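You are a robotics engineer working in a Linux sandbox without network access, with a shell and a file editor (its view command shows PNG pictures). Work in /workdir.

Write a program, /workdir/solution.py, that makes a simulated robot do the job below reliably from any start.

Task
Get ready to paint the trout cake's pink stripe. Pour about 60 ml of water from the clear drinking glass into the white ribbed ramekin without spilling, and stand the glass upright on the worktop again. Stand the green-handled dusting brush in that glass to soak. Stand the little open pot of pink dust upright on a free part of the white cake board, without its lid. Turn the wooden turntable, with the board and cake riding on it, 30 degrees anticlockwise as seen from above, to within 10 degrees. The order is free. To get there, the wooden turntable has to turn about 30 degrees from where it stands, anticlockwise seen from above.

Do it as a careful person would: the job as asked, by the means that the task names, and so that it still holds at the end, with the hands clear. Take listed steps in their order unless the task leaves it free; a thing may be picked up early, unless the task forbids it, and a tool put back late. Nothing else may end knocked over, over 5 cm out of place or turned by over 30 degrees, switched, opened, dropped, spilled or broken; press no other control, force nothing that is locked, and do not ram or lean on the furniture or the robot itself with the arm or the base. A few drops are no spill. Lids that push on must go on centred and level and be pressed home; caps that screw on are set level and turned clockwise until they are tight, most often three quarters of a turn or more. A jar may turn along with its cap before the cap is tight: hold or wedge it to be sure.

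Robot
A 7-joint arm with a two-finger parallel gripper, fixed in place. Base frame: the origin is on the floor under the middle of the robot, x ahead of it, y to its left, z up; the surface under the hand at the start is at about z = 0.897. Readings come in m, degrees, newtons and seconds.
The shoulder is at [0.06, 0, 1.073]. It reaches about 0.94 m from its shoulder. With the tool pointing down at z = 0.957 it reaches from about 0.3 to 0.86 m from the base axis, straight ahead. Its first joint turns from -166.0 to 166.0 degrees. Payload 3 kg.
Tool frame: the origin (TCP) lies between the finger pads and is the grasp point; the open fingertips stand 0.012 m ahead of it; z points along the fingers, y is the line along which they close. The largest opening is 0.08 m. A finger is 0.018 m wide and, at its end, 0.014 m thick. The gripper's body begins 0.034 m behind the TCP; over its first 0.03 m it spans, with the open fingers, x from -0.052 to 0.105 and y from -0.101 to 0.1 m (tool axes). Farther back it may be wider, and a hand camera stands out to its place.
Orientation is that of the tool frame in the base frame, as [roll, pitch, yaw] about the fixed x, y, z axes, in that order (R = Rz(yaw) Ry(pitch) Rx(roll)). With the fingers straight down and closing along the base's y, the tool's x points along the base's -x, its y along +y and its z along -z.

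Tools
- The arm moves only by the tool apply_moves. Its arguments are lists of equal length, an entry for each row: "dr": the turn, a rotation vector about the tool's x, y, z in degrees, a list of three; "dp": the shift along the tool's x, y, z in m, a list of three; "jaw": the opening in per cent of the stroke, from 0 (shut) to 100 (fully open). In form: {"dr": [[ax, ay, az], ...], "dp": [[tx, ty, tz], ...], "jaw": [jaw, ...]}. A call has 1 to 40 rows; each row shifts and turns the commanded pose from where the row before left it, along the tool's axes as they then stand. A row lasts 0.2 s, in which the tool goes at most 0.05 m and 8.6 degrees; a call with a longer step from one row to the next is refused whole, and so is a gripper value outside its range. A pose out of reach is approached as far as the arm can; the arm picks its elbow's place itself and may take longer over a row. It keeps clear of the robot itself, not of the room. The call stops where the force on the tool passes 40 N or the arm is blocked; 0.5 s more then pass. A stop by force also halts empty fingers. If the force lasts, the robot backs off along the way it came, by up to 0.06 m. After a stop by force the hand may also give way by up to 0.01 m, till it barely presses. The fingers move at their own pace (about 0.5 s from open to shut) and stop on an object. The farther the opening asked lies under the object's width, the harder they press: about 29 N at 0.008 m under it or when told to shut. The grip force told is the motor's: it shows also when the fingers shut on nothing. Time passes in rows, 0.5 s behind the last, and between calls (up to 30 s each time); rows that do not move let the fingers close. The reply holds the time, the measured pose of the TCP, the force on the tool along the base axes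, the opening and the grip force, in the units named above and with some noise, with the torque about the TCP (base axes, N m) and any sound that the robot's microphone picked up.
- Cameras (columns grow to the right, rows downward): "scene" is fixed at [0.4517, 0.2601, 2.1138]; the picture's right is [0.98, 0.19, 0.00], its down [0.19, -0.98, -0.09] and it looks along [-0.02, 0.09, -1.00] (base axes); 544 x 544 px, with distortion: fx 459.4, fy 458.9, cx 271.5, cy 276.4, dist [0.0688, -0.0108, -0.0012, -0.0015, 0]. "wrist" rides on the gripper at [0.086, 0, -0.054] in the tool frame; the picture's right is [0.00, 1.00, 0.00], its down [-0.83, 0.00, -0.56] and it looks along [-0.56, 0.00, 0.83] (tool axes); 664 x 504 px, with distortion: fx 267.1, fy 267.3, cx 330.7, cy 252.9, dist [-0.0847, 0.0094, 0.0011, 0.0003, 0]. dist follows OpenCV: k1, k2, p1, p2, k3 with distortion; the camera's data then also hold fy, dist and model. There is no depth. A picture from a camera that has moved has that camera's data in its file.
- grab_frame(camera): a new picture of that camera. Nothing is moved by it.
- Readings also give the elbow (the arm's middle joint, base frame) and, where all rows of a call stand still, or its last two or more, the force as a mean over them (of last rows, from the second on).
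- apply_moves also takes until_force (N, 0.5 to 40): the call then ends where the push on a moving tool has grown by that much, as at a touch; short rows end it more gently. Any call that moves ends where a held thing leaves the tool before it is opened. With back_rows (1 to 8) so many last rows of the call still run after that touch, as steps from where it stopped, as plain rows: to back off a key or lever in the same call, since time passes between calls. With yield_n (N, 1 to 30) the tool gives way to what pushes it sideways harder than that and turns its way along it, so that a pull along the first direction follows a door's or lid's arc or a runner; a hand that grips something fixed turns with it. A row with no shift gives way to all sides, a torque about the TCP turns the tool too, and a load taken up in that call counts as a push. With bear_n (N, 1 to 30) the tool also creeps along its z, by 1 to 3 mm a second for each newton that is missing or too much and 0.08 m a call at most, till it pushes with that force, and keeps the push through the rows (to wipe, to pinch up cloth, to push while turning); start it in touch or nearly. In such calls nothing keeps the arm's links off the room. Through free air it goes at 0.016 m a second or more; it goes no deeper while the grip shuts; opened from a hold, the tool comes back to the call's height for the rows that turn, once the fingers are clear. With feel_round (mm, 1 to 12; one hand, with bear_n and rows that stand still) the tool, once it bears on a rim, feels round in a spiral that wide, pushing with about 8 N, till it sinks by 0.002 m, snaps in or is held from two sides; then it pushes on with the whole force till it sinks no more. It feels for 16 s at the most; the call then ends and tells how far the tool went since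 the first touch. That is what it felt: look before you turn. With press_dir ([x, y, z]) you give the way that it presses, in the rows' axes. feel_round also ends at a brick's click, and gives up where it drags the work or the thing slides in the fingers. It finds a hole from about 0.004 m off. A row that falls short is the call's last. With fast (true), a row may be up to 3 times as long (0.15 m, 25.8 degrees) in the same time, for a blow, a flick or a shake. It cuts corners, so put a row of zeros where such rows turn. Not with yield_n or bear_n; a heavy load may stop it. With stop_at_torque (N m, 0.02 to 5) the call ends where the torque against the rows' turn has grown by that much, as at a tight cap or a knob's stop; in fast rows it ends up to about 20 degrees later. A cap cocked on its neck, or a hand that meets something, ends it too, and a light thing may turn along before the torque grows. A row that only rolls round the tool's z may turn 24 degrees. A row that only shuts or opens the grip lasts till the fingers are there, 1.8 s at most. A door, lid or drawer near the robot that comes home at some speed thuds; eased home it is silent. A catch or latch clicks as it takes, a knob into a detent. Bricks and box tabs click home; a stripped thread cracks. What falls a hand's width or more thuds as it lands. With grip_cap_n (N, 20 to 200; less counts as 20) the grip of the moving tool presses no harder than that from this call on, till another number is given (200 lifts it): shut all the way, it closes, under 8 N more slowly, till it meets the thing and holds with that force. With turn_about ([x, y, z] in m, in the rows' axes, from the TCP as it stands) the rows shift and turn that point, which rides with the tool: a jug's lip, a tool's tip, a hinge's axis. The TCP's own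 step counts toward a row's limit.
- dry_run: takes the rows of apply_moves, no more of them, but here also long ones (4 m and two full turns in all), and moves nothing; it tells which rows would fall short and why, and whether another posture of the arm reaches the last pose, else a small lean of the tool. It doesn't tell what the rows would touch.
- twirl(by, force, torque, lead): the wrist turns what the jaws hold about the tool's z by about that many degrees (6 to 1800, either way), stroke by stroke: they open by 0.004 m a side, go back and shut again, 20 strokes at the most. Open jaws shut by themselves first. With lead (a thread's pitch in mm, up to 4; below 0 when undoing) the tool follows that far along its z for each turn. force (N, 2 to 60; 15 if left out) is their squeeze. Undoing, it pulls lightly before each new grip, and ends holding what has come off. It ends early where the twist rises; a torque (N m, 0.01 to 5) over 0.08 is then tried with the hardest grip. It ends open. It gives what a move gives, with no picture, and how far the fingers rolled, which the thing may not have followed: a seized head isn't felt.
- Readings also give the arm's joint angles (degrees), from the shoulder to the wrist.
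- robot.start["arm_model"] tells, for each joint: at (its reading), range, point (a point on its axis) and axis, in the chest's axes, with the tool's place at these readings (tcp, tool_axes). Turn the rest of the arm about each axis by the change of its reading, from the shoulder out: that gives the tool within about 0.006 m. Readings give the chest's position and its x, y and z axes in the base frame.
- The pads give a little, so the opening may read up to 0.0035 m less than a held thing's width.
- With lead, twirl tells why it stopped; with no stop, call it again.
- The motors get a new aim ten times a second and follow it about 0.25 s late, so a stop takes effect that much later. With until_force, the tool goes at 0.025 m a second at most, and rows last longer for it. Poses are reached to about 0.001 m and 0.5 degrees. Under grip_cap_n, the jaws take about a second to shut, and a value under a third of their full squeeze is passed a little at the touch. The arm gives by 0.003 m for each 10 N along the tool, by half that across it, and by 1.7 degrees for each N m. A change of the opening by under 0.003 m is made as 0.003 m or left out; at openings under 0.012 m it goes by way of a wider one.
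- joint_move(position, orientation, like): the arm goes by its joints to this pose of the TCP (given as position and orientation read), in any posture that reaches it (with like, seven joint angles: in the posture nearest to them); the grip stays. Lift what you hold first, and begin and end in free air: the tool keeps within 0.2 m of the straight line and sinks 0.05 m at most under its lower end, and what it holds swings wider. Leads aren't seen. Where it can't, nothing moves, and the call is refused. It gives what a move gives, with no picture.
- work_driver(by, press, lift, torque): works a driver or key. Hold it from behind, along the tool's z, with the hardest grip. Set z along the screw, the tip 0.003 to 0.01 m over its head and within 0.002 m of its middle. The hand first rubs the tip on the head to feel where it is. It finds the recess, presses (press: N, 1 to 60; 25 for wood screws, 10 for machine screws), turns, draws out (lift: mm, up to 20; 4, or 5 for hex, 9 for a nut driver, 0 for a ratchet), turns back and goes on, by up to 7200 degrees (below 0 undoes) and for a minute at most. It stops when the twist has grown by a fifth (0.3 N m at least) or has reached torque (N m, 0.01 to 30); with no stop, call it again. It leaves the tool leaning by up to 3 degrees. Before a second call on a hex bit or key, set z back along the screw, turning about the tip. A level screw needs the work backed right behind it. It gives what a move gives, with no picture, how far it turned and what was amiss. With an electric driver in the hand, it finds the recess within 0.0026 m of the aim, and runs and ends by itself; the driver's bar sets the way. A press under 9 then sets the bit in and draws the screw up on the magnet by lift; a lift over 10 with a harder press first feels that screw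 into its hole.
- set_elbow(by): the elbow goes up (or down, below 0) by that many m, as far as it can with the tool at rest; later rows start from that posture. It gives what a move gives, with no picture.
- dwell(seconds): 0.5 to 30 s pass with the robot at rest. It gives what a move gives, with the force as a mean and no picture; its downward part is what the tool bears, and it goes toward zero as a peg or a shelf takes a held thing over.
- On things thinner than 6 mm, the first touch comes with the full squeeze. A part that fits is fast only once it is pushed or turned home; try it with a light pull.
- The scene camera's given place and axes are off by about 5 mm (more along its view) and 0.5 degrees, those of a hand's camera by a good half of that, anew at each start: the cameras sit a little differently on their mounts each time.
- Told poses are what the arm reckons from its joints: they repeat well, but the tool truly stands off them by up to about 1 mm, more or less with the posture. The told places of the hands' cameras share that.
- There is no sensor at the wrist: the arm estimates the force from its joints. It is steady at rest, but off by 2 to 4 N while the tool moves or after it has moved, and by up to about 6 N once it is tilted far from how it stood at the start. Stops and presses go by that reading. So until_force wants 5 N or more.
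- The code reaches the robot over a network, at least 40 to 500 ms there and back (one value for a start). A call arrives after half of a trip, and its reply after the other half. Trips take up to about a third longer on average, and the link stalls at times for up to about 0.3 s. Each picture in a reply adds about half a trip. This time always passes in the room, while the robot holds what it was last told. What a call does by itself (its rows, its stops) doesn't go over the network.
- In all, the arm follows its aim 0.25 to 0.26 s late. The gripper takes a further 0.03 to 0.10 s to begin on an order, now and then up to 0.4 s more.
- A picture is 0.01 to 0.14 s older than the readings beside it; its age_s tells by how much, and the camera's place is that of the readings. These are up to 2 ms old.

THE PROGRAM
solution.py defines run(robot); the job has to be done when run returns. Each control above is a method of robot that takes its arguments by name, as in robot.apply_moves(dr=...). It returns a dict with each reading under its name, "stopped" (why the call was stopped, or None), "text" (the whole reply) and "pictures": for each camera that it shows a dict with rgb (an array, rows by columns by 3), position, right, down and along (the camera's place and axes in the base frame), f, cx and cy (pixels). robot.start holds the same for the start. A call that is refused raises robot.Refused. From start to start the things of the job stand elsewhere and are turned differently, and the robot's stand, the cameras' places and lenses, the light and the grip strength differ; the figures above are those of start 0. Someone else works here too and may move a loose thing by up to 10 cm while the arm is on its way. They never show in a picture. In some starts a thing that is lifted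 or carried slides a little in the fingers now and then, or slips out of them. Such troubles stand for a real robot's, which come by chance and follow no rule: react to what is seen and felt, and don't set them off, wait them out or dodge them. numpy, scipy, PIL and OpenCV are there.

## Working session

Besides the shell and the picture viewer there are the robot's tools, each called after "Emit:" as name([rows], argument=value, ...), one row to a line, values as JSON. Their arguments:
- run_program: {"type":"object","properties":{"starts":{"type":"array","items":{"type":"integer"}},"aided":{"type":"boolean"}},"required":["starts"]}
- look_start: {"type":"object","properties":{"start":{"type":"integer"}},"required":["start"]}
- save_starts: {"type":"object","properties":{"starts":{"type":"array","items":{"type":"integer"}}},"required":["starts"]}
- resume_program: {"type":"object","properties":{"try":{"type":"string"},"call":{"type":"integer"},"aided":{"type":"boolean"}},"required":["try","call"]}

Start 0 reads:
time: 0.0
position: [0.3025, 0.2871, 1.261]
orientation: [180.0, 0.0, -179.9]
wrist_force: [0.0, 0.0, 0.0]
torque: [0.0, 0.0, 0.0]
grip_width: 0.08
gripper_force: 0.0
joint angles: [43.0, -31.9, 4.9, 121.7, 2.6, 90.1, 47.0]
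elbow: [-0.016, -0.061, 1.3852]
chest position: [0.0, -0.0, 1.0728]
chest axes: [[1.0, -0.0004, 0.0], [0.0004, 1.0, 0.0], [0.0, 0.0, 1.0]]
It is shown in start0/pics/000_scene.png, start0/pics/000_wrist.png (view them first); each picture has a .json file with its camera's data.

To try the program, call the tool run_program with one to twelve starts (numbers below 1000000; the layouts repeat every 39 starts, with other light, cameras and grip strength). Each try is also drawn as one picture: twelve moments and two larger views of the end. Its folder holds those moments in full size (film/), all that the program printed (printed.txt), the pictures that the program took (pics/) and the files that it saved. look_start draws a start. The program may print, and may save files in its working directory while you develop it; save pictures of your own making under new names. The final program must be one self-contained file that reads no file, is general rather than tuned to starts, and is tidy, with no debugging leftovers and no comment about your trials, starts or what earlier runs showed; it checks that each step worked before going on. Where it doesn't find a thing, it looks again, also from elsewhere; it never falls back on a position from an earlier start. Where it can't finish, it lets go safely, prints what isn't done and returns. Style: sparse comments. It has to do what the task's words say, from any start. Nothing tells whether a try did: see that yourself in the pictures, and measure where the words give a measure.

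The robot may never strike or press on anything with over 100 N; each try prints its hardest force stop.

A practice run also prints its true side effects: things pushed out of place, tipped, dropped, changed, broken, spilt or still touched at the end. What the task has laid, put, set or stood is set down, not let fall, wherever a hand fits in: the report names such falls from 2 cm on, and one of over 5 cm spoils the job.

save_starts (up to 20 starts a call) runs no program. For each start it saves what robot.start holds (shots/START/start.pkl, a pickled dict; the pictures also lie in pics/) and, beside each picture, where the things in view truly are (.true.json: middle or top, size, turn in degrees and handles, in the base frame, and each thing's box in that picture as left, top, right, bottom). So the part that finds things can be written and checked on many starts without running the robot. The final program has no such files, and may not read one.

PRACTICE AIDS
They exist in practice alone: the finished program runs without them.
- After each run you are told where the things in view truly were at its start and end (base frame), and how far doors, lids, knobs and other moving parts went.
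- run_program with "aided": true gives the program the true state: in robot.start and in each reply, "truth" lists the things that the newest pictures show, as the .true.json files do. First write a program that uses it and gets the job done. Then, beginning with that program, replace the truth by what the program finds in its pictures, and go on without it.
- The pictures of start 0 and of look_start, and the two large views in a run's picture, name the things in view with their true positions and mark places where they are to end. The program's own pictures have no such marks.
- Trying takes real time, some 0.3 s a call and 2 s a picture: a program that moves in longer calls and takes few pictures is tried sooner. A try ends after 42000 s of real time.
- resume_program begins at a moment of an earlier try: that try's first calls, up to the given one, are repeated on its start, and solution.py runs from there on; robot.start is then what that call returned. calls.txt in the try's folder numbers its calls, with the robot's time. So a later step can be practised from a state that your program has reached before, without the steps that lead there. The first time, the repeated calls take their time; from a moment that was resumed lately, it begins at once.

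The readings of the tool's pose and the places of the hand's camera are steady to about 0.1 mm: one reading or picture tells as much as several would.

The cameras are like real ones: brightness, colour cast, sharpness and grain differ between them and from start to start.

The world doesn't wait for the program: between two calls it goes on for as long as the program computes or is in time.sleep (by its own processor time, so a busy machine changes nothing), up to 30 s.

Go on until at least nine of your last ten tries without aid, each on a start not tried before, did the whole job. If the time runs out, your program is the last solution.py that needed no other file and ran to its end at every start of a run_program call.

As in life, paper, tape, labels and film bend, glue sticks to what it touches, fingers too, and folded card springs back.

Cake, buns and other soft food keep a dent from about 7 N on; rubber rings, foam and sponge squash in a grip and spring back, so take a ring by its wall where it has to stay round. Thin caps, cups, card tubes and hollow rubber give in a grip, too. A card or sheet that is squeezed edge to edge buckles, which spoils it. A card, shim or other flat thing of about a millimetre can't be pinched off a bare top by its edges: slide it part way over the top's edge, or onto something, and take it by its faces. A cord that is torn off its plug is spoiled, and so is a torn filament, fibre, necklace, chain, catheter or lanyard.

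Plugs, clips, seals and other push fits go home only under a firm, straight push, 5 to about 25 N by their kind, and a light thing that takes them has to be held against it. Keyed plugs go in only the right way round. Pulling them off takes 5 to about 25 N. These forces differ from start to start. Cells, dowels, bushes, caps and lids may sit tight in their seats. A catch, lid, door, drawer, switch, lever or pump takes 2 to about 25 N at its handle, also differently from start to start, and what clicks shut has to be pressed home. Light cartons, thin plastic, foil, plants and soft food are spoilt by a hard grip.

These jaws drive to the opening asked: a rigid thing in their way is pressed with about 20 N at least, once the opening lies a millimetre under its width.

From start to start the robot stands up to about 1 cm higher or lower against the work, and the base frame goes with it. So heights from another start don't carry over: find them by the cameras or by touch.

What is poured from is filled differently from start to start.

```bash
cd /workdir; ls -laR . | head -50; cat start0/pics/*.json; nproc; python3 -c "import cv2, numpy, scipy; print(cv2.__version__, numpy.__version__, scipy.__version__)"
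```

```text
.:
total 16
drwxr-xr-x  4 agent agent 4096 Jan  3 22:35 .
drwxr-xr-x 22 root  root  4096 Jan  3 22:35 ..
drwxr-xr-x  2 agent agent 4096 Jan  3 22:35 pics
drwxr-xr-x  3 agent agent 4096 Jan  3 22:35 start0

./pics:
total 8
drwxr-xr-x 2 agent agent 4096 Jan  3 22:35 .
drwxr-xr-x 4 agent agent 4096 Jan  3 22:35 ..

./start0:
total 12
drwxr-xr-x 3 agent agent 4096 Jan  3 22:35 .
drwxr-xr-x 4 agent agent 4096 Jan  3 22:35 ..
drwxr-xr-x 2 agent agent 4096 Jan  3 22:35 pics

./start0/pics:
total 872
drwxr-xr-x 2 agent agent   4096 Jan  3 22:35 .
drwxr-xr-x 3 agent agent   4096 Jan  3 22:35 ..
-rw-r--r-- 1 agent agent    276 Jan  1  1970 000_scene.json
-rw-r--r-- 1 agent agent 466550 Jan  1  1970 000_scene.png
-rw-r--r-- 1 agent agent    271 Jan  1  1970 000_wrist.json
-rw-r--r-- 1 agent agent 407462 Jan  1  1970 000_wrist.png
{"position": [0.4517, 0.2601, 2.1138], "right": [0.9813, 0.1927, 0.0], "down": [0.1919, -0.9772, -0.091], "along": [-0.0175, 0.0893, -0.9959], "f": 459.4, "cx": 271.5, "cy": 276.4, "fy": 458.9, "dist": [0.0688, -0.0108, -0.0012, -0.0015, 0], "model": "radial", "age_s": 0.046}{"position": [0.216, 0.2863, 1.3158], "right": [-0.0027, 1.0, 0.001], "down": [0.8267, 0.0016, 0.5627], "along": [0.5627, 0.0024, -0.8267], "f": 267.1, "cx": 330.7, "cy": 252.9, "fy": 267.3, "dist": [-0.0847, 0.0094, 0.0011, 0.0003, 0], "model": "radial", "age_s": 0.039}2
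4.12.0 2.3.5 1.16.1
```

View /workdir/start0/pics/000_scene.png

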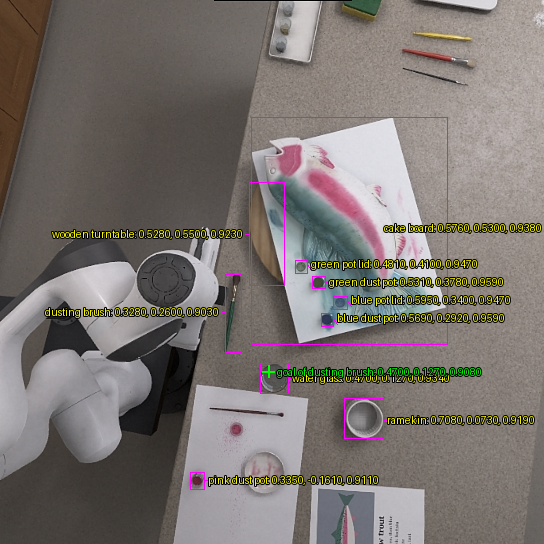

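View /workdir/start0/pics/000_wrist.png

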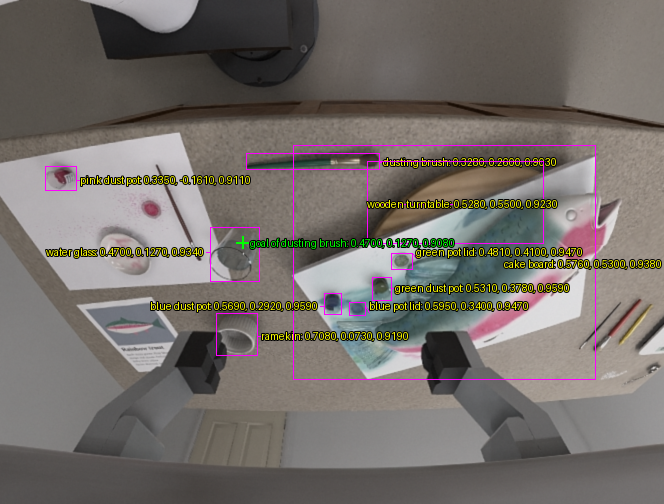

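Emit:
save_starts(starts=[0,1,2,3,4,5,6,7,8,9,10,11,12,13,14,15,16,17,18,19])

```text
shots/0: start.pkl, pics/000_scene.true.json, pics/000_wrist.true.json
shots/1: start.pkl, pics/000_scene.true.json, pics/000_wrist.true.json
shots/2: start.pkl, pics/000_scene.true.json, pics/000_wrist.true.json
shots/3: start.pkl, pics/000_scene.true.json, pics/000_wrist.true.json
shots/4: start.pkl, pics/000_scene.true.json, pics/000_wrist.true.json
shots/5: start.pkl, pics/000_scene.true.json, pics/000_wrist.true.json
shots/6: start.pkl, pics/000_scene.true.json, pics/000_wrist.true.json
shots/7: start.pkl, pics/000_scene.true.json, pics/000_wrist.true.json
shots/8: start.pkl, pics/000_scene.true.json, pics/000_wrist.true.json
shots/9: start.pkl, pics/000_scene.true.json, pics/000_wrist.true.json
shots/10: start.pkl, pics/000_scene.true.json, pics/000_wrist.true.json
shots/11: start.pkl, pics/000_scene.true.json, pics/000_wrist.true.json
shots/12: start.pkl, pics/000_scene.true.json, pics/000_wrist.true.json
shots/13: start.pkl, pics/000_scene.true.json, pics/000_wrist.true.json
shots/14: start.pkl, pics/000_scene.true.json, pics/000_wrist.true.json
shots/15: start.pkl, pics/000_scene.true.json, pics/000_wrist.true.json
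shots/16: start.pkl, pics/000_scene.true.json, pics/000_wrist.true.json
shots/17: start.pkl, pics/000_scene.true.json, pics/000_wrist.true.json
shots/18: start.pkl, pics/000_scene.true.json, pics/000_wrist.true.json
shots/19: start.pkl, pics/000_scene.true.json, pics/000_wrist.true.json
```

```bash
cd /workdir; ls -R shots | head -30; cat shots/0/pics/*.true.json
```

```text
shots:
0
1
10
11
12
13
14
15
16
17
18
19
2
3
4
5
6
7
8
9

shots/0:
pics
start.pkl

shots/0/pics:
000_scene.json
000_scene.png
000_scene.true.json
{"time_s": 0.0, "things": [{"name": "water glass", "centre": [0.47, 0.127, 0.934], "size": [0.068, 0.066, 0.075], "yaw": -100.0, "tilt": 0, "foot_top_z": [0.896, 0.972], "box": [260, 363, 288, 393]}, {"name": "ramekin", "centre": [0.708, 0.073, 0.919], "size": [0.09, 0.088, 0.046], "yaw": 86.0, "tilt": 0, "foot_top_z": [0.896, 0.942], "box": [344, 398, 383, 438]}, {"name": "dusting brush", "centre": [0.328, 0.26, 0.903], "size": [0.021, 0.02, 0.205], "yaw": 3.0, "tilt": 92, "foot_top_z": [0.889, 0.917], "box": [225, 274, 241, 352]}, {"name": "pink dust pot", "centre": [0.335, -0.161, 0.911], "size": [0.029, 0.029, 0.028], "yaw": 155.0, "tilt": 0, "foot_top_z": [0.897, 0.925], "box": [190, 472, 204, 489]}, {"name": "cake board", "centre": [0.576, 0.53, 0.938], "size": [0.508, 0.378, 0.012], "yaw": 116.0, "tilt": 0, "foot_top_z": [0.932, 0.944], "box": [251, 117, 447, 344]}, {"name": "wooden turntable", "centre": [0.528, 0.55, 0.923], "handles": [[0.336, 0.628, 0.923]], "moves": "turns", "axis": [0.0, 0.0, 1.0], "pivot": [0.528, 0.55, 0.914], "now": -0.0, "shut_open": [0.0, 360.0], "box": [249, 182, 284, 285]}, {"name": "green pot lid", "centre": [0.481, 0.41, 0.947], "size": [0.034, 0.034, 0.005], "yaw": 111.0, "tilt": 180, "foot_top_z": [0.944, 0.95], "box":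 [295, 260, 307, 273]}, {"name": "green dust pot", "centre": [0.531, 0.378, 0.959], "size": [0.029, 0.029, 0.028], "yaw": 32.0, "tilt": 0, "foot_top_z": [0.944, 0.973], "box": [312, 276, 325, 288]}, {"name": "blue dust pot", "centre": [0.569, 0.292, 0.959], "size": [0.029, 0.029, 0.028], "yaw": 58.0, "tilt": 0, "foot_top_z": [0.944, 0.973], "box": [321, 313, 333, 326]}, {"name": "blue pot lid", "centre": [0.595, 0.34, 0.947], "size": [0.034, 0.034, 0.005], "yaw": 111.0, "tilt": 180, "foot_top_z": [0.944, 0.95], "box": [333, 296, 347, 309]}]}{"time_s": 0.0, "things": [{"name": "water glass", "centre": [0.47, 0.127, 0.934], "size": [0.068, 0.066, 0.075], "yaw": -100.0, "tilt": 0, "foot_top_z": [0.896, 0.972], "box": [210, 227, 259, 281]}, {"name": "ramekin", "centre": [0.708, 0.073, 0.919], "size": [0.09, 0.088, 0.046], "yaw": 86.0, "tilt": 0, "foot_top_z": [0.896, 0.942], "box": [216, 313, 257, 355]}, {"name": "dusting brush", "centre": [0.328, 0.26, 0.903], "size": [0.021, 0.02, 0.205], "yaw": 3.0, "tilt": 92, "foot_top_z": [0.889, 0.917], "box": [246, 153, 379, 169]}, {"name": "pink dust pot", "centre": [0.335, -0.161, 0.911], "size": [0.029, 0.029, 0.028], "yaw": 155.0, "tilt": 0, "foot_top_z": [0.897, 0.925], "box": [45, 166, 76, 190]}, {"name": "cake board", "centre": [0.576, 0.53, 0.938], "size": [0.508, 0.378, 0.012], "yaw": 116.0, "tilt": 0, "foot_top_z": [0.932, 0.944], "box": [293, 145, 595, 379]}, {"name": "wooden turntable", "centre": [0.528, 0.55, 0.923], "handles": [[0.336, 0.628, 0.923]], "moves": "turns", "axis": [0.0, 0.0, 1.0], "pivot": [0.528, 0.55, 0.914], "now": -0.0, "shut_open": [0.0, 360.0], "box": [367, 161, 543, 243]}, {"name": "green pot lid", "centre": [0.481, 0.41, 0.947], "size": [0.034, 0.034, 0.005], "yaw": 111.0, "tilt": 180, "foot_top_z":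 [0.944, 0.95], "box": [391, 253, 412, 269]}, {"name": "green dust pot", "centre": [0.531, 0.378, 0.959], "size": [0.029, 0.029, 0.028], "yaw": 32.0, "tilt": 0, "foot_top_z": [0.944, 0.973], "box": [372, 277, 391, 300]}, {"name": "blue dust pot", "centre": [0.569, 0.292, 0.959], "size": [0.029, 0.029, 0.028], "yaw": 58.0, "tilt": 0, "foot_top_z": [0.944, 0.973], "box": [324, 293, 341, 314]}, {"name": "blue pot lid", "centre": [0.595, 0.34, 0.947], "size": [0.034, 0.034, 0.005], "yaw": 111.0, "tilt": 180, "foot_top_z": [0.944, 0.95], "box": [349, 302, 365, 315]}]}
```

Emit:
save_starts(starts=[20,21,22,23,24,25,26,27,28,29,30,31,32,33,34,35,36,37,38,39])

```text
shots/20: start.pkl, pics/000_scene.true.json, pics/000_wrist.true.json
shots/21: start.pkl, pics/000_scene.true.json, pics/000_wrist.true.json
shots/22: start.pkl, pics/000_scene.true.json, pics/000_wrist.true.json
shots/23: start.pkl, pics/000_scene.true.json, pics/000_wrist.true.json
shots/24: start.pkl, pics/000_scene.true.json, pics/000_wrist.true.json
shots/25: start.pkl, pics/000_scene.true.json, pics/000_wrist.true.json
shots/26: start.pkl, pics/000_scene.true.json, pics/000_wrist.true.json
shots/27: start.pkl, pics/000_scene.true.json, pics/000_wrist.true.json
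shots/28: start.pkl, pics/000_scene.true.json, pics/000_wrist.true.json
shots/29: start.pkl, pics/000_scene.true.json, pics/000_wrist.true.json
shots/30: start.pkl, pics/000_scene.true.json, pics/000_wrist.true.json
shots/31: start.pkl, pics/000_scene.true.json, pics/000_wrist.true.json
shots/32: start.pkl, pics/000_scene.true.json, pics/000_wrist.true.json
shots/33: start.pkl, pics/000_scene.true.json, pics/000_wrist.true.json
shots/34: start.pkl, pics/000_scene.true.json, pics/000_wrist.true.json
shots/35: start.pkl, pics/000_scene.true.json, pics/000_wrist.true.json
shots/36: start.pkl, pics/000_scene.true.json, pics/000_wrist.true.json
shots/37: start.pkl, pics/000_scene.true.json, pics/000_wrist.true.json
shots/38: start.pkl, pics/000_scene.true.json, pics/000_wrist.true.json
shots/39: start.pkl, pics/000_scene.true.json, pics/000_wrist.true.json
```

```bash
cd /workdir; python3 -c "
import pickle,numpy as np
d=pickle.load(open('shots/0/start.pkl','rb'))
for k,v in d.items():
    if k=='pictures':
        for c,p in v.items():
            print(c,{a:(b if a!='rgb' else b.shape) for a,b in p.items()})
    else: print(k,':',v)
"
python3 -c "
from PIL import Image
for g in range(4):
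    im=Image.new('RGB',(544*3,544*2))
    for i in range(6):
        im.paste(Image.open(f'shots/{g*6+i}/pics/000_scene.png'),(544*(i%3),544*(i//3)))
    im.save(f'pics/m{g}.png')
"
```

```text
stopped : None
text : time: 0.0
position: [0.3025, 0.2871, 1.261]
orientation: [180.0, 0.0, -179.9]
wrist_force: [0.0, 0.0, 0.0]
torque: [0.0, 0.0, 0.0]
grip_width: 0.08
gripper_force: 0.0
joint angles: [43.0, -31.9, 4.9, 121.7, 2.6, 90.1, 47.0]
elbow: [-0.016, -0.061, 1.3852]
chest position: [0.0, -0.0, 1.0728]
chest axes: [[1.0, -0.0004, 0.0], [0.0004, 1.0, 0.0], [0.0, 0.0, 1.0]]
time : 0.0
position : [0.3025, 0.2871, 1.261]
orientation : [180.0, 0.0, -179.9]
wrist_force : [0.0, 0.0, 0.0]
torque : [0.0, 0.0, 0.0]
grip_width : 0.08
gripper_force : 0.0
joint angles : [43.0, -31.9, 4.9, 121.7, 2.6, 90.1, 47.0]
elbow : [-0.016, -0.061, 1.3852]
chest position : [0.0, -0.0, 1.0728]
chest axes : [[1.0, -0.0004, 0.0], [0.0004, 1.0, 0.0], [0.0, 0.0, 1.0]]
scene {'position': array([0.4517, 0.2601, 2.1138]), 'right': array([0.9813, 0.1927, 0.    ]), 'down': array([ 0.1919, -0.9772, -0.091 ]), 'along': array([-0.0175,  0.0893, -0.9959]), 'f': 459.4, 'cx': 271.5, 'cy': 276.4, 'fy': 458.9, 'dist': array([ 0.0688, -0.0108, -0.0012, -0.0015,  0.    ]), 'model': 'radial', 'age_s': 0.046, 'rgb': (544, 544, 3)}
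wrist {'position': array([0.216 , 0.2863, 1.3158]), 'right': array([-0.0027,  1.    ,  0.001 ]), 'down': array([0.8267, 0.0016, 0.5627]), 'along': array([ 0.5627,  0.0024, -0.8267]), 'f': 267.1, 'cx': 330.7, 'cy': 252.9, 'fy': 267.3, 'dist': array([-0.0847,  0.0094,  0.0011,  0.0003,  0.    ]), 'model': 'radial', 'age_s': 0.039, 'rgb': (504, 664, 3)}
arm_model : {'at': [43.03, -31.87, 4.88, 121.67, 2.56, 90.12, 47.01], 'range': [[-164.0, 164.0], [-99.0, 99.0], [-164.0, 164.0], [6.0, 174.0], [-164.0, 164.0], [-33.0, 179.0], [-209.0, 119.0]], 'point': [[0.06, 0.0, 0.0], [0.06, 0.0, 0.0], [-0.062, -0.1138, 0.2684], [-0.0157, -0.0611, 0.3118], [0.2425, 0.223, 0.3949], [0.2425, 0.223, 0.3949], [0.3023, 0.2875, 0.2879]], 'axis': [[0.0, 0.0, 1.0], [-0.6824, 0.731, 0.0], [-0.3859, -0.3603, 0.8493], [-0.7327, 0.6791, -0.0449], [0.6797, 0.7335, 0.0019], [-0.7335, 0.6797, -0.0003], [0.0, -0.0004, -1.0]], 'slides': [False, False, False, False, False, False, False], 'tcp': [0.3023, 0.2875, 0.1879], 'tool_axes': [[-1.0, -0.0029, 0.0], [-0.0029, 1.0, -0.0004], [0.0, -0.0004, -1.0]]}
```

View /workdir/pics/m0.png

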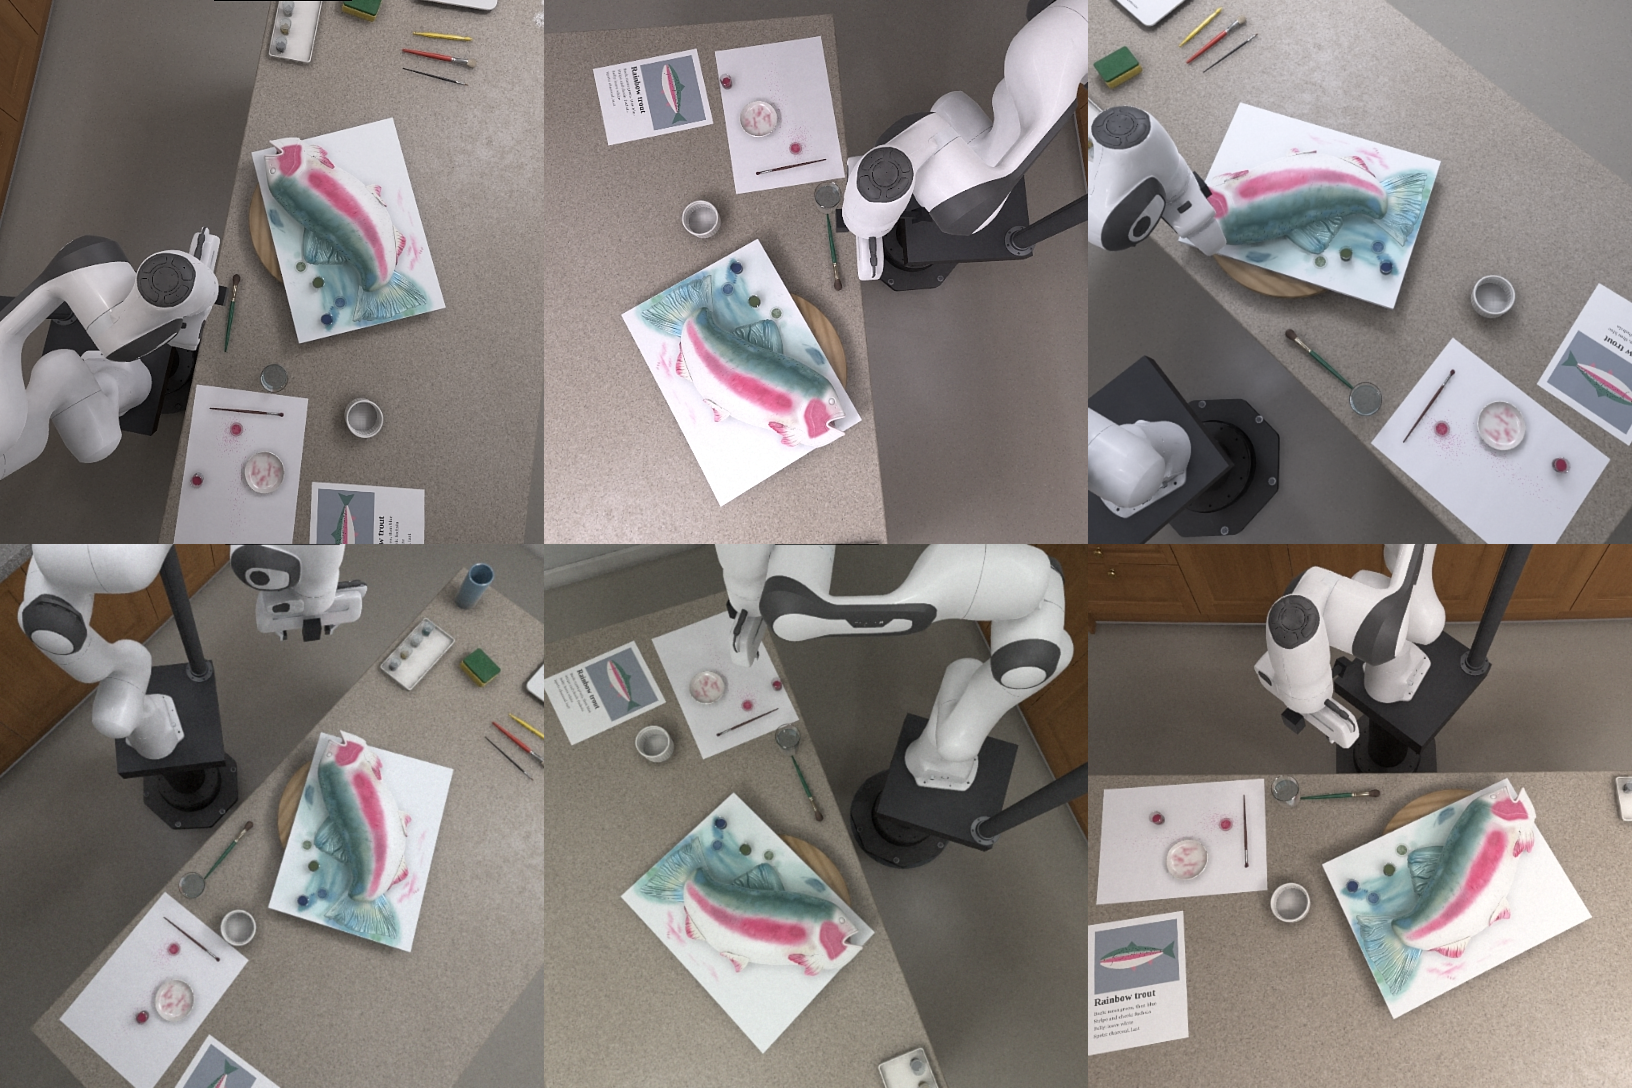

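View /workdir/pics/m1.png

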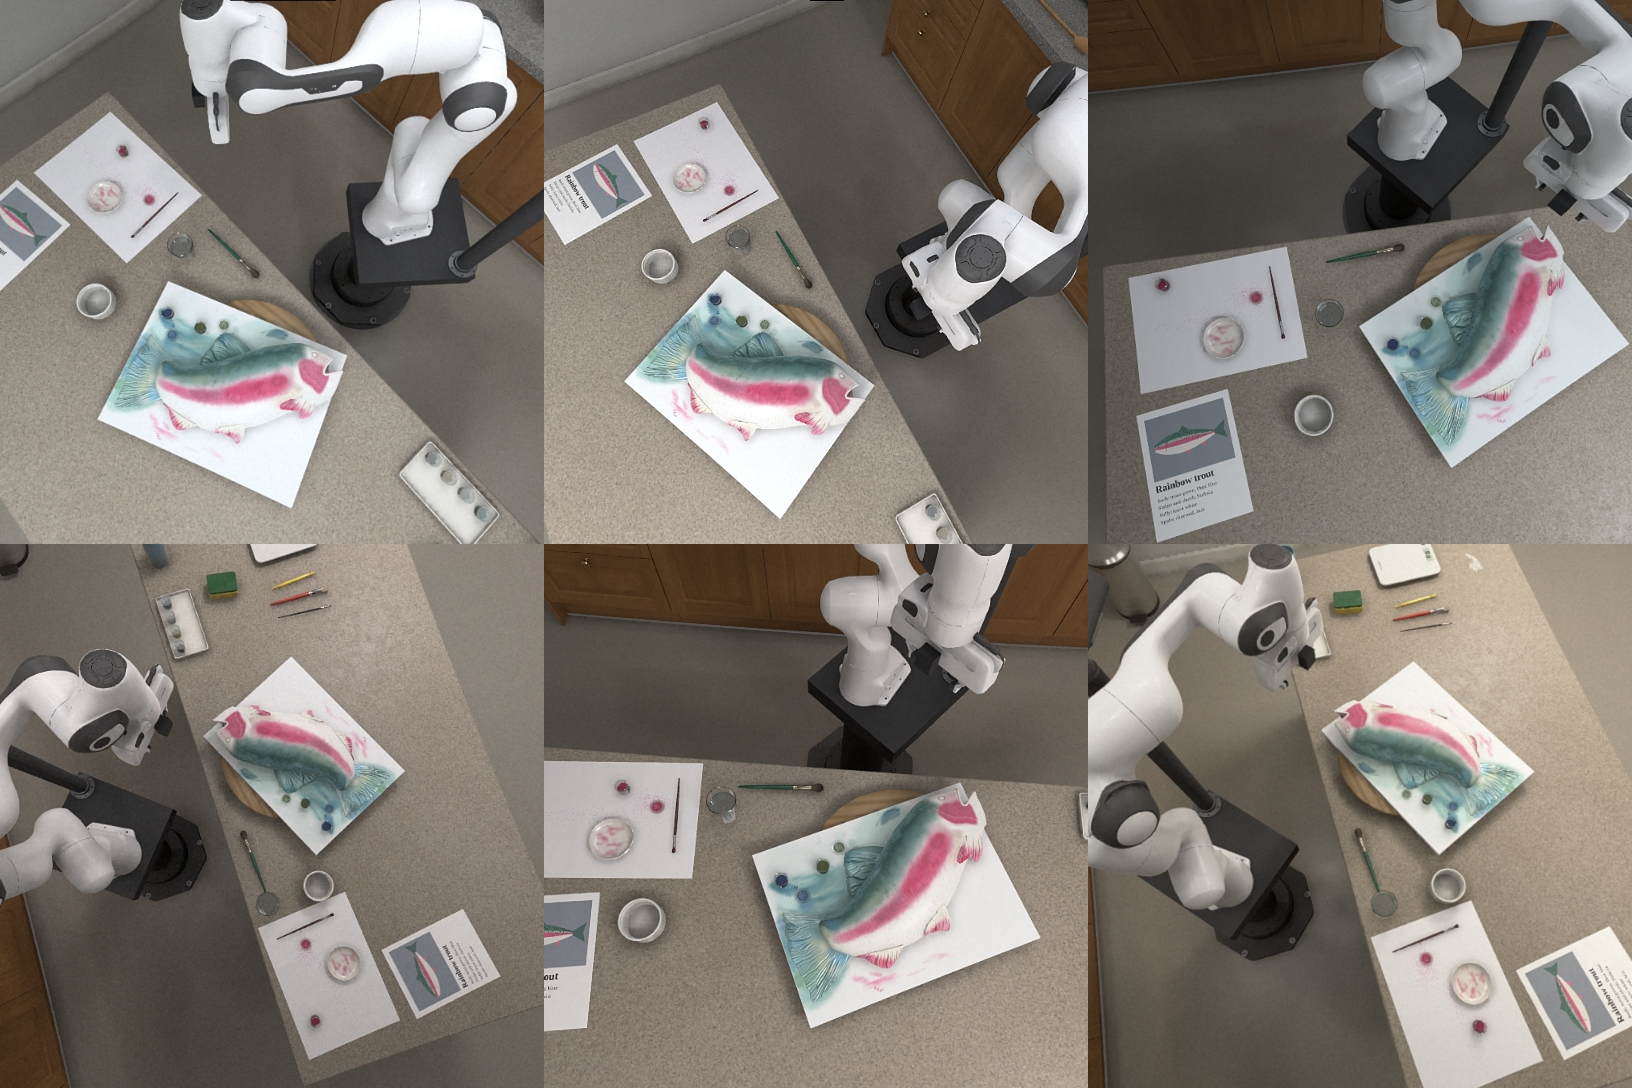

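```bash
cd /workdir; cat > tab.py <<'E'
import json,pickle,numpy as np
for s in range(40):
    T={}
    for c in ('wrist','scene'):
        for t in json.load(open(f'shots/{s}/pics/000_{c}.true.json'))['things']: T[t['name']]=t
    d=pickle.load(open(f'shots/{s}/start.pkl','rb'))
    def f(n):
        if n not in T: return '   -----   '
        t=T[n]; return '%.2f,%5.2f'%tuple(t['centre'][:2])
    def y(n): return '%4d'%T[n]['yaw'] if n in T else '    '
    print('%2d'%s,'G',f('water glass'),'R',f('ramekin'),'B',f('dusting brush'),y('dusting brush'),'P',f('pink dust pot'),'C',f('cake board'),y('cake board'),'T',f('wooden turntable'),'z',T['ramekin']['foot_top_z'][0],'tcp',np.round(d['position'],2), set(T)-{'water glass','ramekin','dusting brush','pink dust pot','cake board','wooden turntable','green pot lid','green dust pot','blue pot lid','blue dust pot'} or '')
E
python3 tab.py
```

```text
 0 G 0.47, 0.13 R 0.71, 0.07 B 0.33, 0.26    3 P 0.34,-0.16 C 0.58, 0.53  116 T 0.53, 0.55 z 0.896 tcp [0.3  0.29 1.26] 
 1 G 0.40, 0.07 R 0.72, 0.11 B 0.39, 0.20    5 P 0.65,-0.27 C 0.63, 0.48  117 T 0.58, 0.50 z 0.905 tcp [0.35 0.23 1.28] 
 2 G 0.49,-0.24 R 0.85,-0.26 B 0.47,-0.11    9 P 0.71,-0.60 C 0.70, 0.18  121 T 0.65, 0.20 z 0.907 tcp [0.45 0.17 1.26] {'trout cake'}
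 3 G 0.57, 0.11 R 0.69, 0.21 B 0.49, 0.21   43 P 0.88,-0.05 C 0.50, 0.57  155 T 0.45, 0.56 z 0.908 tcp [0.12 0.45 1.32] 
 4 G 0.46, 0.15 R 0.80, 0.27 B 0.38, 0.26   41 P 0.55,-0.01 C 0.41, 0.62  153 T 0.35, 0.61 z 0.898 tcp [0.52 0.09 1.28] {'work sheet', 'pink pot lid', 'flat brush', 'mixing dish'}
 5 G 0.57, 0.07 R 0.76, 0.26 B 0.48, 0.17   43 P 0.81,-0.14 C 0.50, 0.53  155 T 0.45, 0.52 z 0.903 tcp [0.49 0.12 1.27] {'flat brush'}
 6 G 0.68, 0.14 R 0.91, 0.28 B 0.54, 0.15   42 P 0.86,-0.18 C 0.57, 0.52  154 T 0.52, 0.50 z 0.897 tcp [ 0.53 -0.05  1.25] {'pink pot lid', 'flat brush'}
 7 G 0.64,-0.29 R 0.86,-0.33 B 0.52,-0.19    2 P 0.56,-0.72 C 0.78, 0.08  114 T 0.73, 0.10 z 0.906 tcp [0.37 0.15 1.25] {'trout cake'}
 8 G 0.62, 0.25 R 0.81, 0.38 B 0.44, 0.20   54 P 0.84,-0.11 C 0.39, 0.56  166 T 0.34, 0.54 z 0.9 tcp [0.18 0.46 1.25] {'trout cake'}
 9 G 0.60, 0.05 R 0.72, 0.15 B 0.51, 0.15   43 P 0.85,-0.21 C 0.53, 0.52  155 T 0.48, 0.50 z 0.907 tcp [0.2  0.35 1.28] {'trout cake'}
10 G 0.64, 0.08 R 0.94, 0.15 B 0.51, 0.13   43 P 0.77,-0.13 C 0.52, 0.49  155 T 0.47, 0.48 z 0.905 tcp [0.26 0.29 1.29] {'trout cake'}
11 G 0.51, 0.17 R 0.62, 0.30 B 0.41, 0.25   51 P 0.85, 0.05 C 0.38, 0.62  163 T 0.33, 0.60 z 0.903 tcp [0.06 0.47 1.26] {'trout cake'}
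12 G 0.52, 0.10 R 0.84, 0.30 B 0.43, 0.19   47 P 0.79,-0.22 C 0.42, 0.55  159 T 0.37, 0.54 z 0.897 tcp [0.29 0.3  1.21] {'trout cake'}
13 G 0.57, 0.14 R 0.85, 0.34 B 0.47, 0.23   49 P 0.74,-0.02 C 0.45, 0.59  161 T 0.40, 0.58 z 0.891 tcp [0.44 0.24 1.29] 
14 G 0.43,-0.01 R 0.59, 0.00 B 0.41, 0.12    7 P 0.67,-0.41 C 0.64, 0.41  119 T 0.59, 0.42 z 0.902 tcp [0.24 0.42 1.3 ] 
15 G 0.57, 0.22 R 0.86, 0.33 B 0.44, 0.26   51 P 0.93, 0.07 C 0.41, 0.62  163 T 0.36, 0.60 z 0.894 tcp [0.25 0.46 1.28] {'trout cake'}
16 G 0.54, 0.17 R 0.71, 0.41 B 0.43, 0.25   54 P 0.91,-0.03 C 0.38, 0.61  166 T 0.34, 0.59 z 0.891 tcp [0.12 0.46 1.21] {'trout cake'}
17 G 0.51, 0.20 R 0.79, 0.25 B 0.36, 0.22   45 P 0.58,-0.03 C 0.37, 0.59  157 T 0.32, 0.57 z 0.903 tcp [0.08 0.4  1.3 ] {'trout cake'}
18 G 0.54, 0.17 R 0.81, 0.40 B 0.44, 0.25   52 P 0.81, 0.01 C 0.40, 0.61  164 T 0.35, 0.59 z 0.892 tcp [ 0.41 -0.05  1.22] 
19 G 0.55, 0.11 R 0.81, 0.33 B 0.46, 0.20   46 P 0.82,-0.15 C 0.46, 0.57  158 T 0.41, 0.55 z 0.9 tcp [0.24 0.38 1.24] {'trout cake'}
20 G 0.49,-0.30 R 0.68,-0.27 B 0.47,-0.17   10 P 0.51,-0.47 C 0.69, 0.12  122 T 0.64, 0.14 z 0.907 tcp [0.42 0.1  1.25] {'trout cake'}
21 G 0.53, 0.07 R 0.67, 0.21 B 0.44, 0.17   43 P 0.89,-0.07 C 0.46, 0.54  155 T 0.41, 0.52 z 0.9 tcp [0.19 0.53 1.24] {'trout cake'}
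22 G 0.45, 0.12 R 0.69, 0.34 B 0.35, 0.21   46 P 0.85,-0.10 C 0.35, 0.58  159 T 0.30, 0.56 z 0.901 tcp [0.49 0.06 1.24] {'work sheet', 'pink pot lid', 'flat brush', 'mixing dish'}
23 G 0.49,-0.28 R 0.77,-0.24 B 0.47,-0.15    9 P 0.47,-0.48 C 0.69, 0.14  121 T 0.64, 0.16 z 0.898 tcp [0.4  0.16 1.24] {'trout cake'}
24 G 0.45,-0.37 R 0.76,-0.47 B 0.45,-0.24    0 P 0.41,-0.56 C 0.71, 0.02  112 T 0.67, 0.04 z 0.908 tcp [ 0.41 -0.2   1.25] {'trout cake'}
25 G 0.50, 0.01 R 0.57, 0.11 B 0.41, 0.11   42 P 0.81,-0.32 C 0.43, 0.48  154 T 0.38, 0.46 z 0.897 tcp [0.3  0.38 1.29] {'trout cake'}
26 G 0.50, 0.01 R 0.75,-0.13 B 0.39, 0.11    4 P 0.62,-0.43 C 0.64, 0.38  116 T 0.59, 0.40 z 0.895 tcp [0.38 0.02 1.2 ] {'work sheet', 'pink pot lid', 'flat brush', 'mixing dish'}
27 G 0.31,-0.70 R 0.34,-0.87 B 0.22,-0.47  -38 P 0.00,-0.74 C 0.58,-0.43   74 T 0.56,-0.39 z 0.905 tcp [-0.06 -0.49  1.25] {'pink pot lid'}
28 G 0.59, 0.15 R 0.69, 0.28 B 0.49, 0.23   54 P 0.93,-0.09 C 0.43, 0.59  167 T 0.39, 0.57 z 0.9 tcp [0.4  0.28 1.23] {'trout cake'}
29 G 0.58, 0.26 R 0.72, 0.45 B 0.40, 0.24   54 P 0.90,-0.07 C 0.35, 0.60  166 T 0.30, 0.58 z 0.908 tcp [0.46 0.26 1.27] {'pink pot lid', 'flat brush'}
30 G 0.59, 0.20 R 0.69, 0.32 B 0.49, 0.29   52 P 0.80, 0.21 C 0.45, 0.65  164 T 0.40, 0.63 z 0.895 tcp [0.5  0.06 1.26] 
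31 G 0.57,-0.29 R 0.83,-0.30 B 0.50,-0.18    6 P 0.60,-0.54 C 0.74, 0.10  118 T 0.69, 0.12 z 0.901 tcp [0.46 0.16 1.24] {'trout cake'}
32 G 0.68, 0.29 R 0.83, 0.40 B 0.48, 0.25   47 P 0.93, 0.01 C 0.48, 0.61  159 T 0.43, 0.59 z 0.906 tcp [0.18 0.45 1.25] {'trout cake'}
33 G 0.49, 0.13 R 0.68, 0.35 B 0.39, 0.22   49 P 0.91, 0.00 C 0.37, 0.58  161 T 0.33, 0.56 z 0.9 tcp [0.2  0.51 1.29] {'trout cake'}
34 G 0.44, 0.09 R 0.62, 0.27 B 0.35, 0.19   41 P 0.82,-0.11 C 0.38, 0.56  154 T 0.33, 0.55 z 0.906 tcp [0.36 0.26 1.3 ] {'trout cake'}
35 G 0.46, 0.15 R 0.66, 0.35 B 0.37, 0.25   44 P 0.89, 0.03 C 0.38, 0.62  157 T 0.34, 0.60 z 0.905 tcp [0.43 0.19 1.21] {'work sheet', 'pink pot lid', 'flat brush'}
36 G 0.47, 0.23 R 0.59, 0.32 B 0.35, 0.26   46 P 0.86,-0.04 C 0.35, 0.62  158 T 0.30, 0.61 z 0.906 tcp [0.03 0.49 1.22] {'trout cake'}
37 G 0.53, 0.23 R 0.67, 0.09 B 0.28, 0.33    9 P 0.38,-0.26 C 0.50, 0.62  121 T 0.45, 0.64 z 0.908 tcp [0.4  0.26 1.25] {'pink pot lid', 'flat brush', 'mixing dish'}
38 G 0.30, 0.16 R 0.50, 0.17 B 0.31, 0.29   -3 P 0.39,-0.23 C 0.59, 0.53  109 T 0.55, 0.56 z 0.9 tcp [0.39 0.24 1.21] {'pink pot lid', 'flat brush', 'trout cake'}
39 G 0.47, 0.13 R 0.71, 0.07 B 0.33, 0.26    3 P 0.34,-0.16 C 0.58, 0.53  116 T 0.53, 0.55 z 0.899 tcp [ 0.41 -0.03  1.3 ] {'work sheet', 'pink pot lid', 'flat brush', 'mixing dish'}
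```

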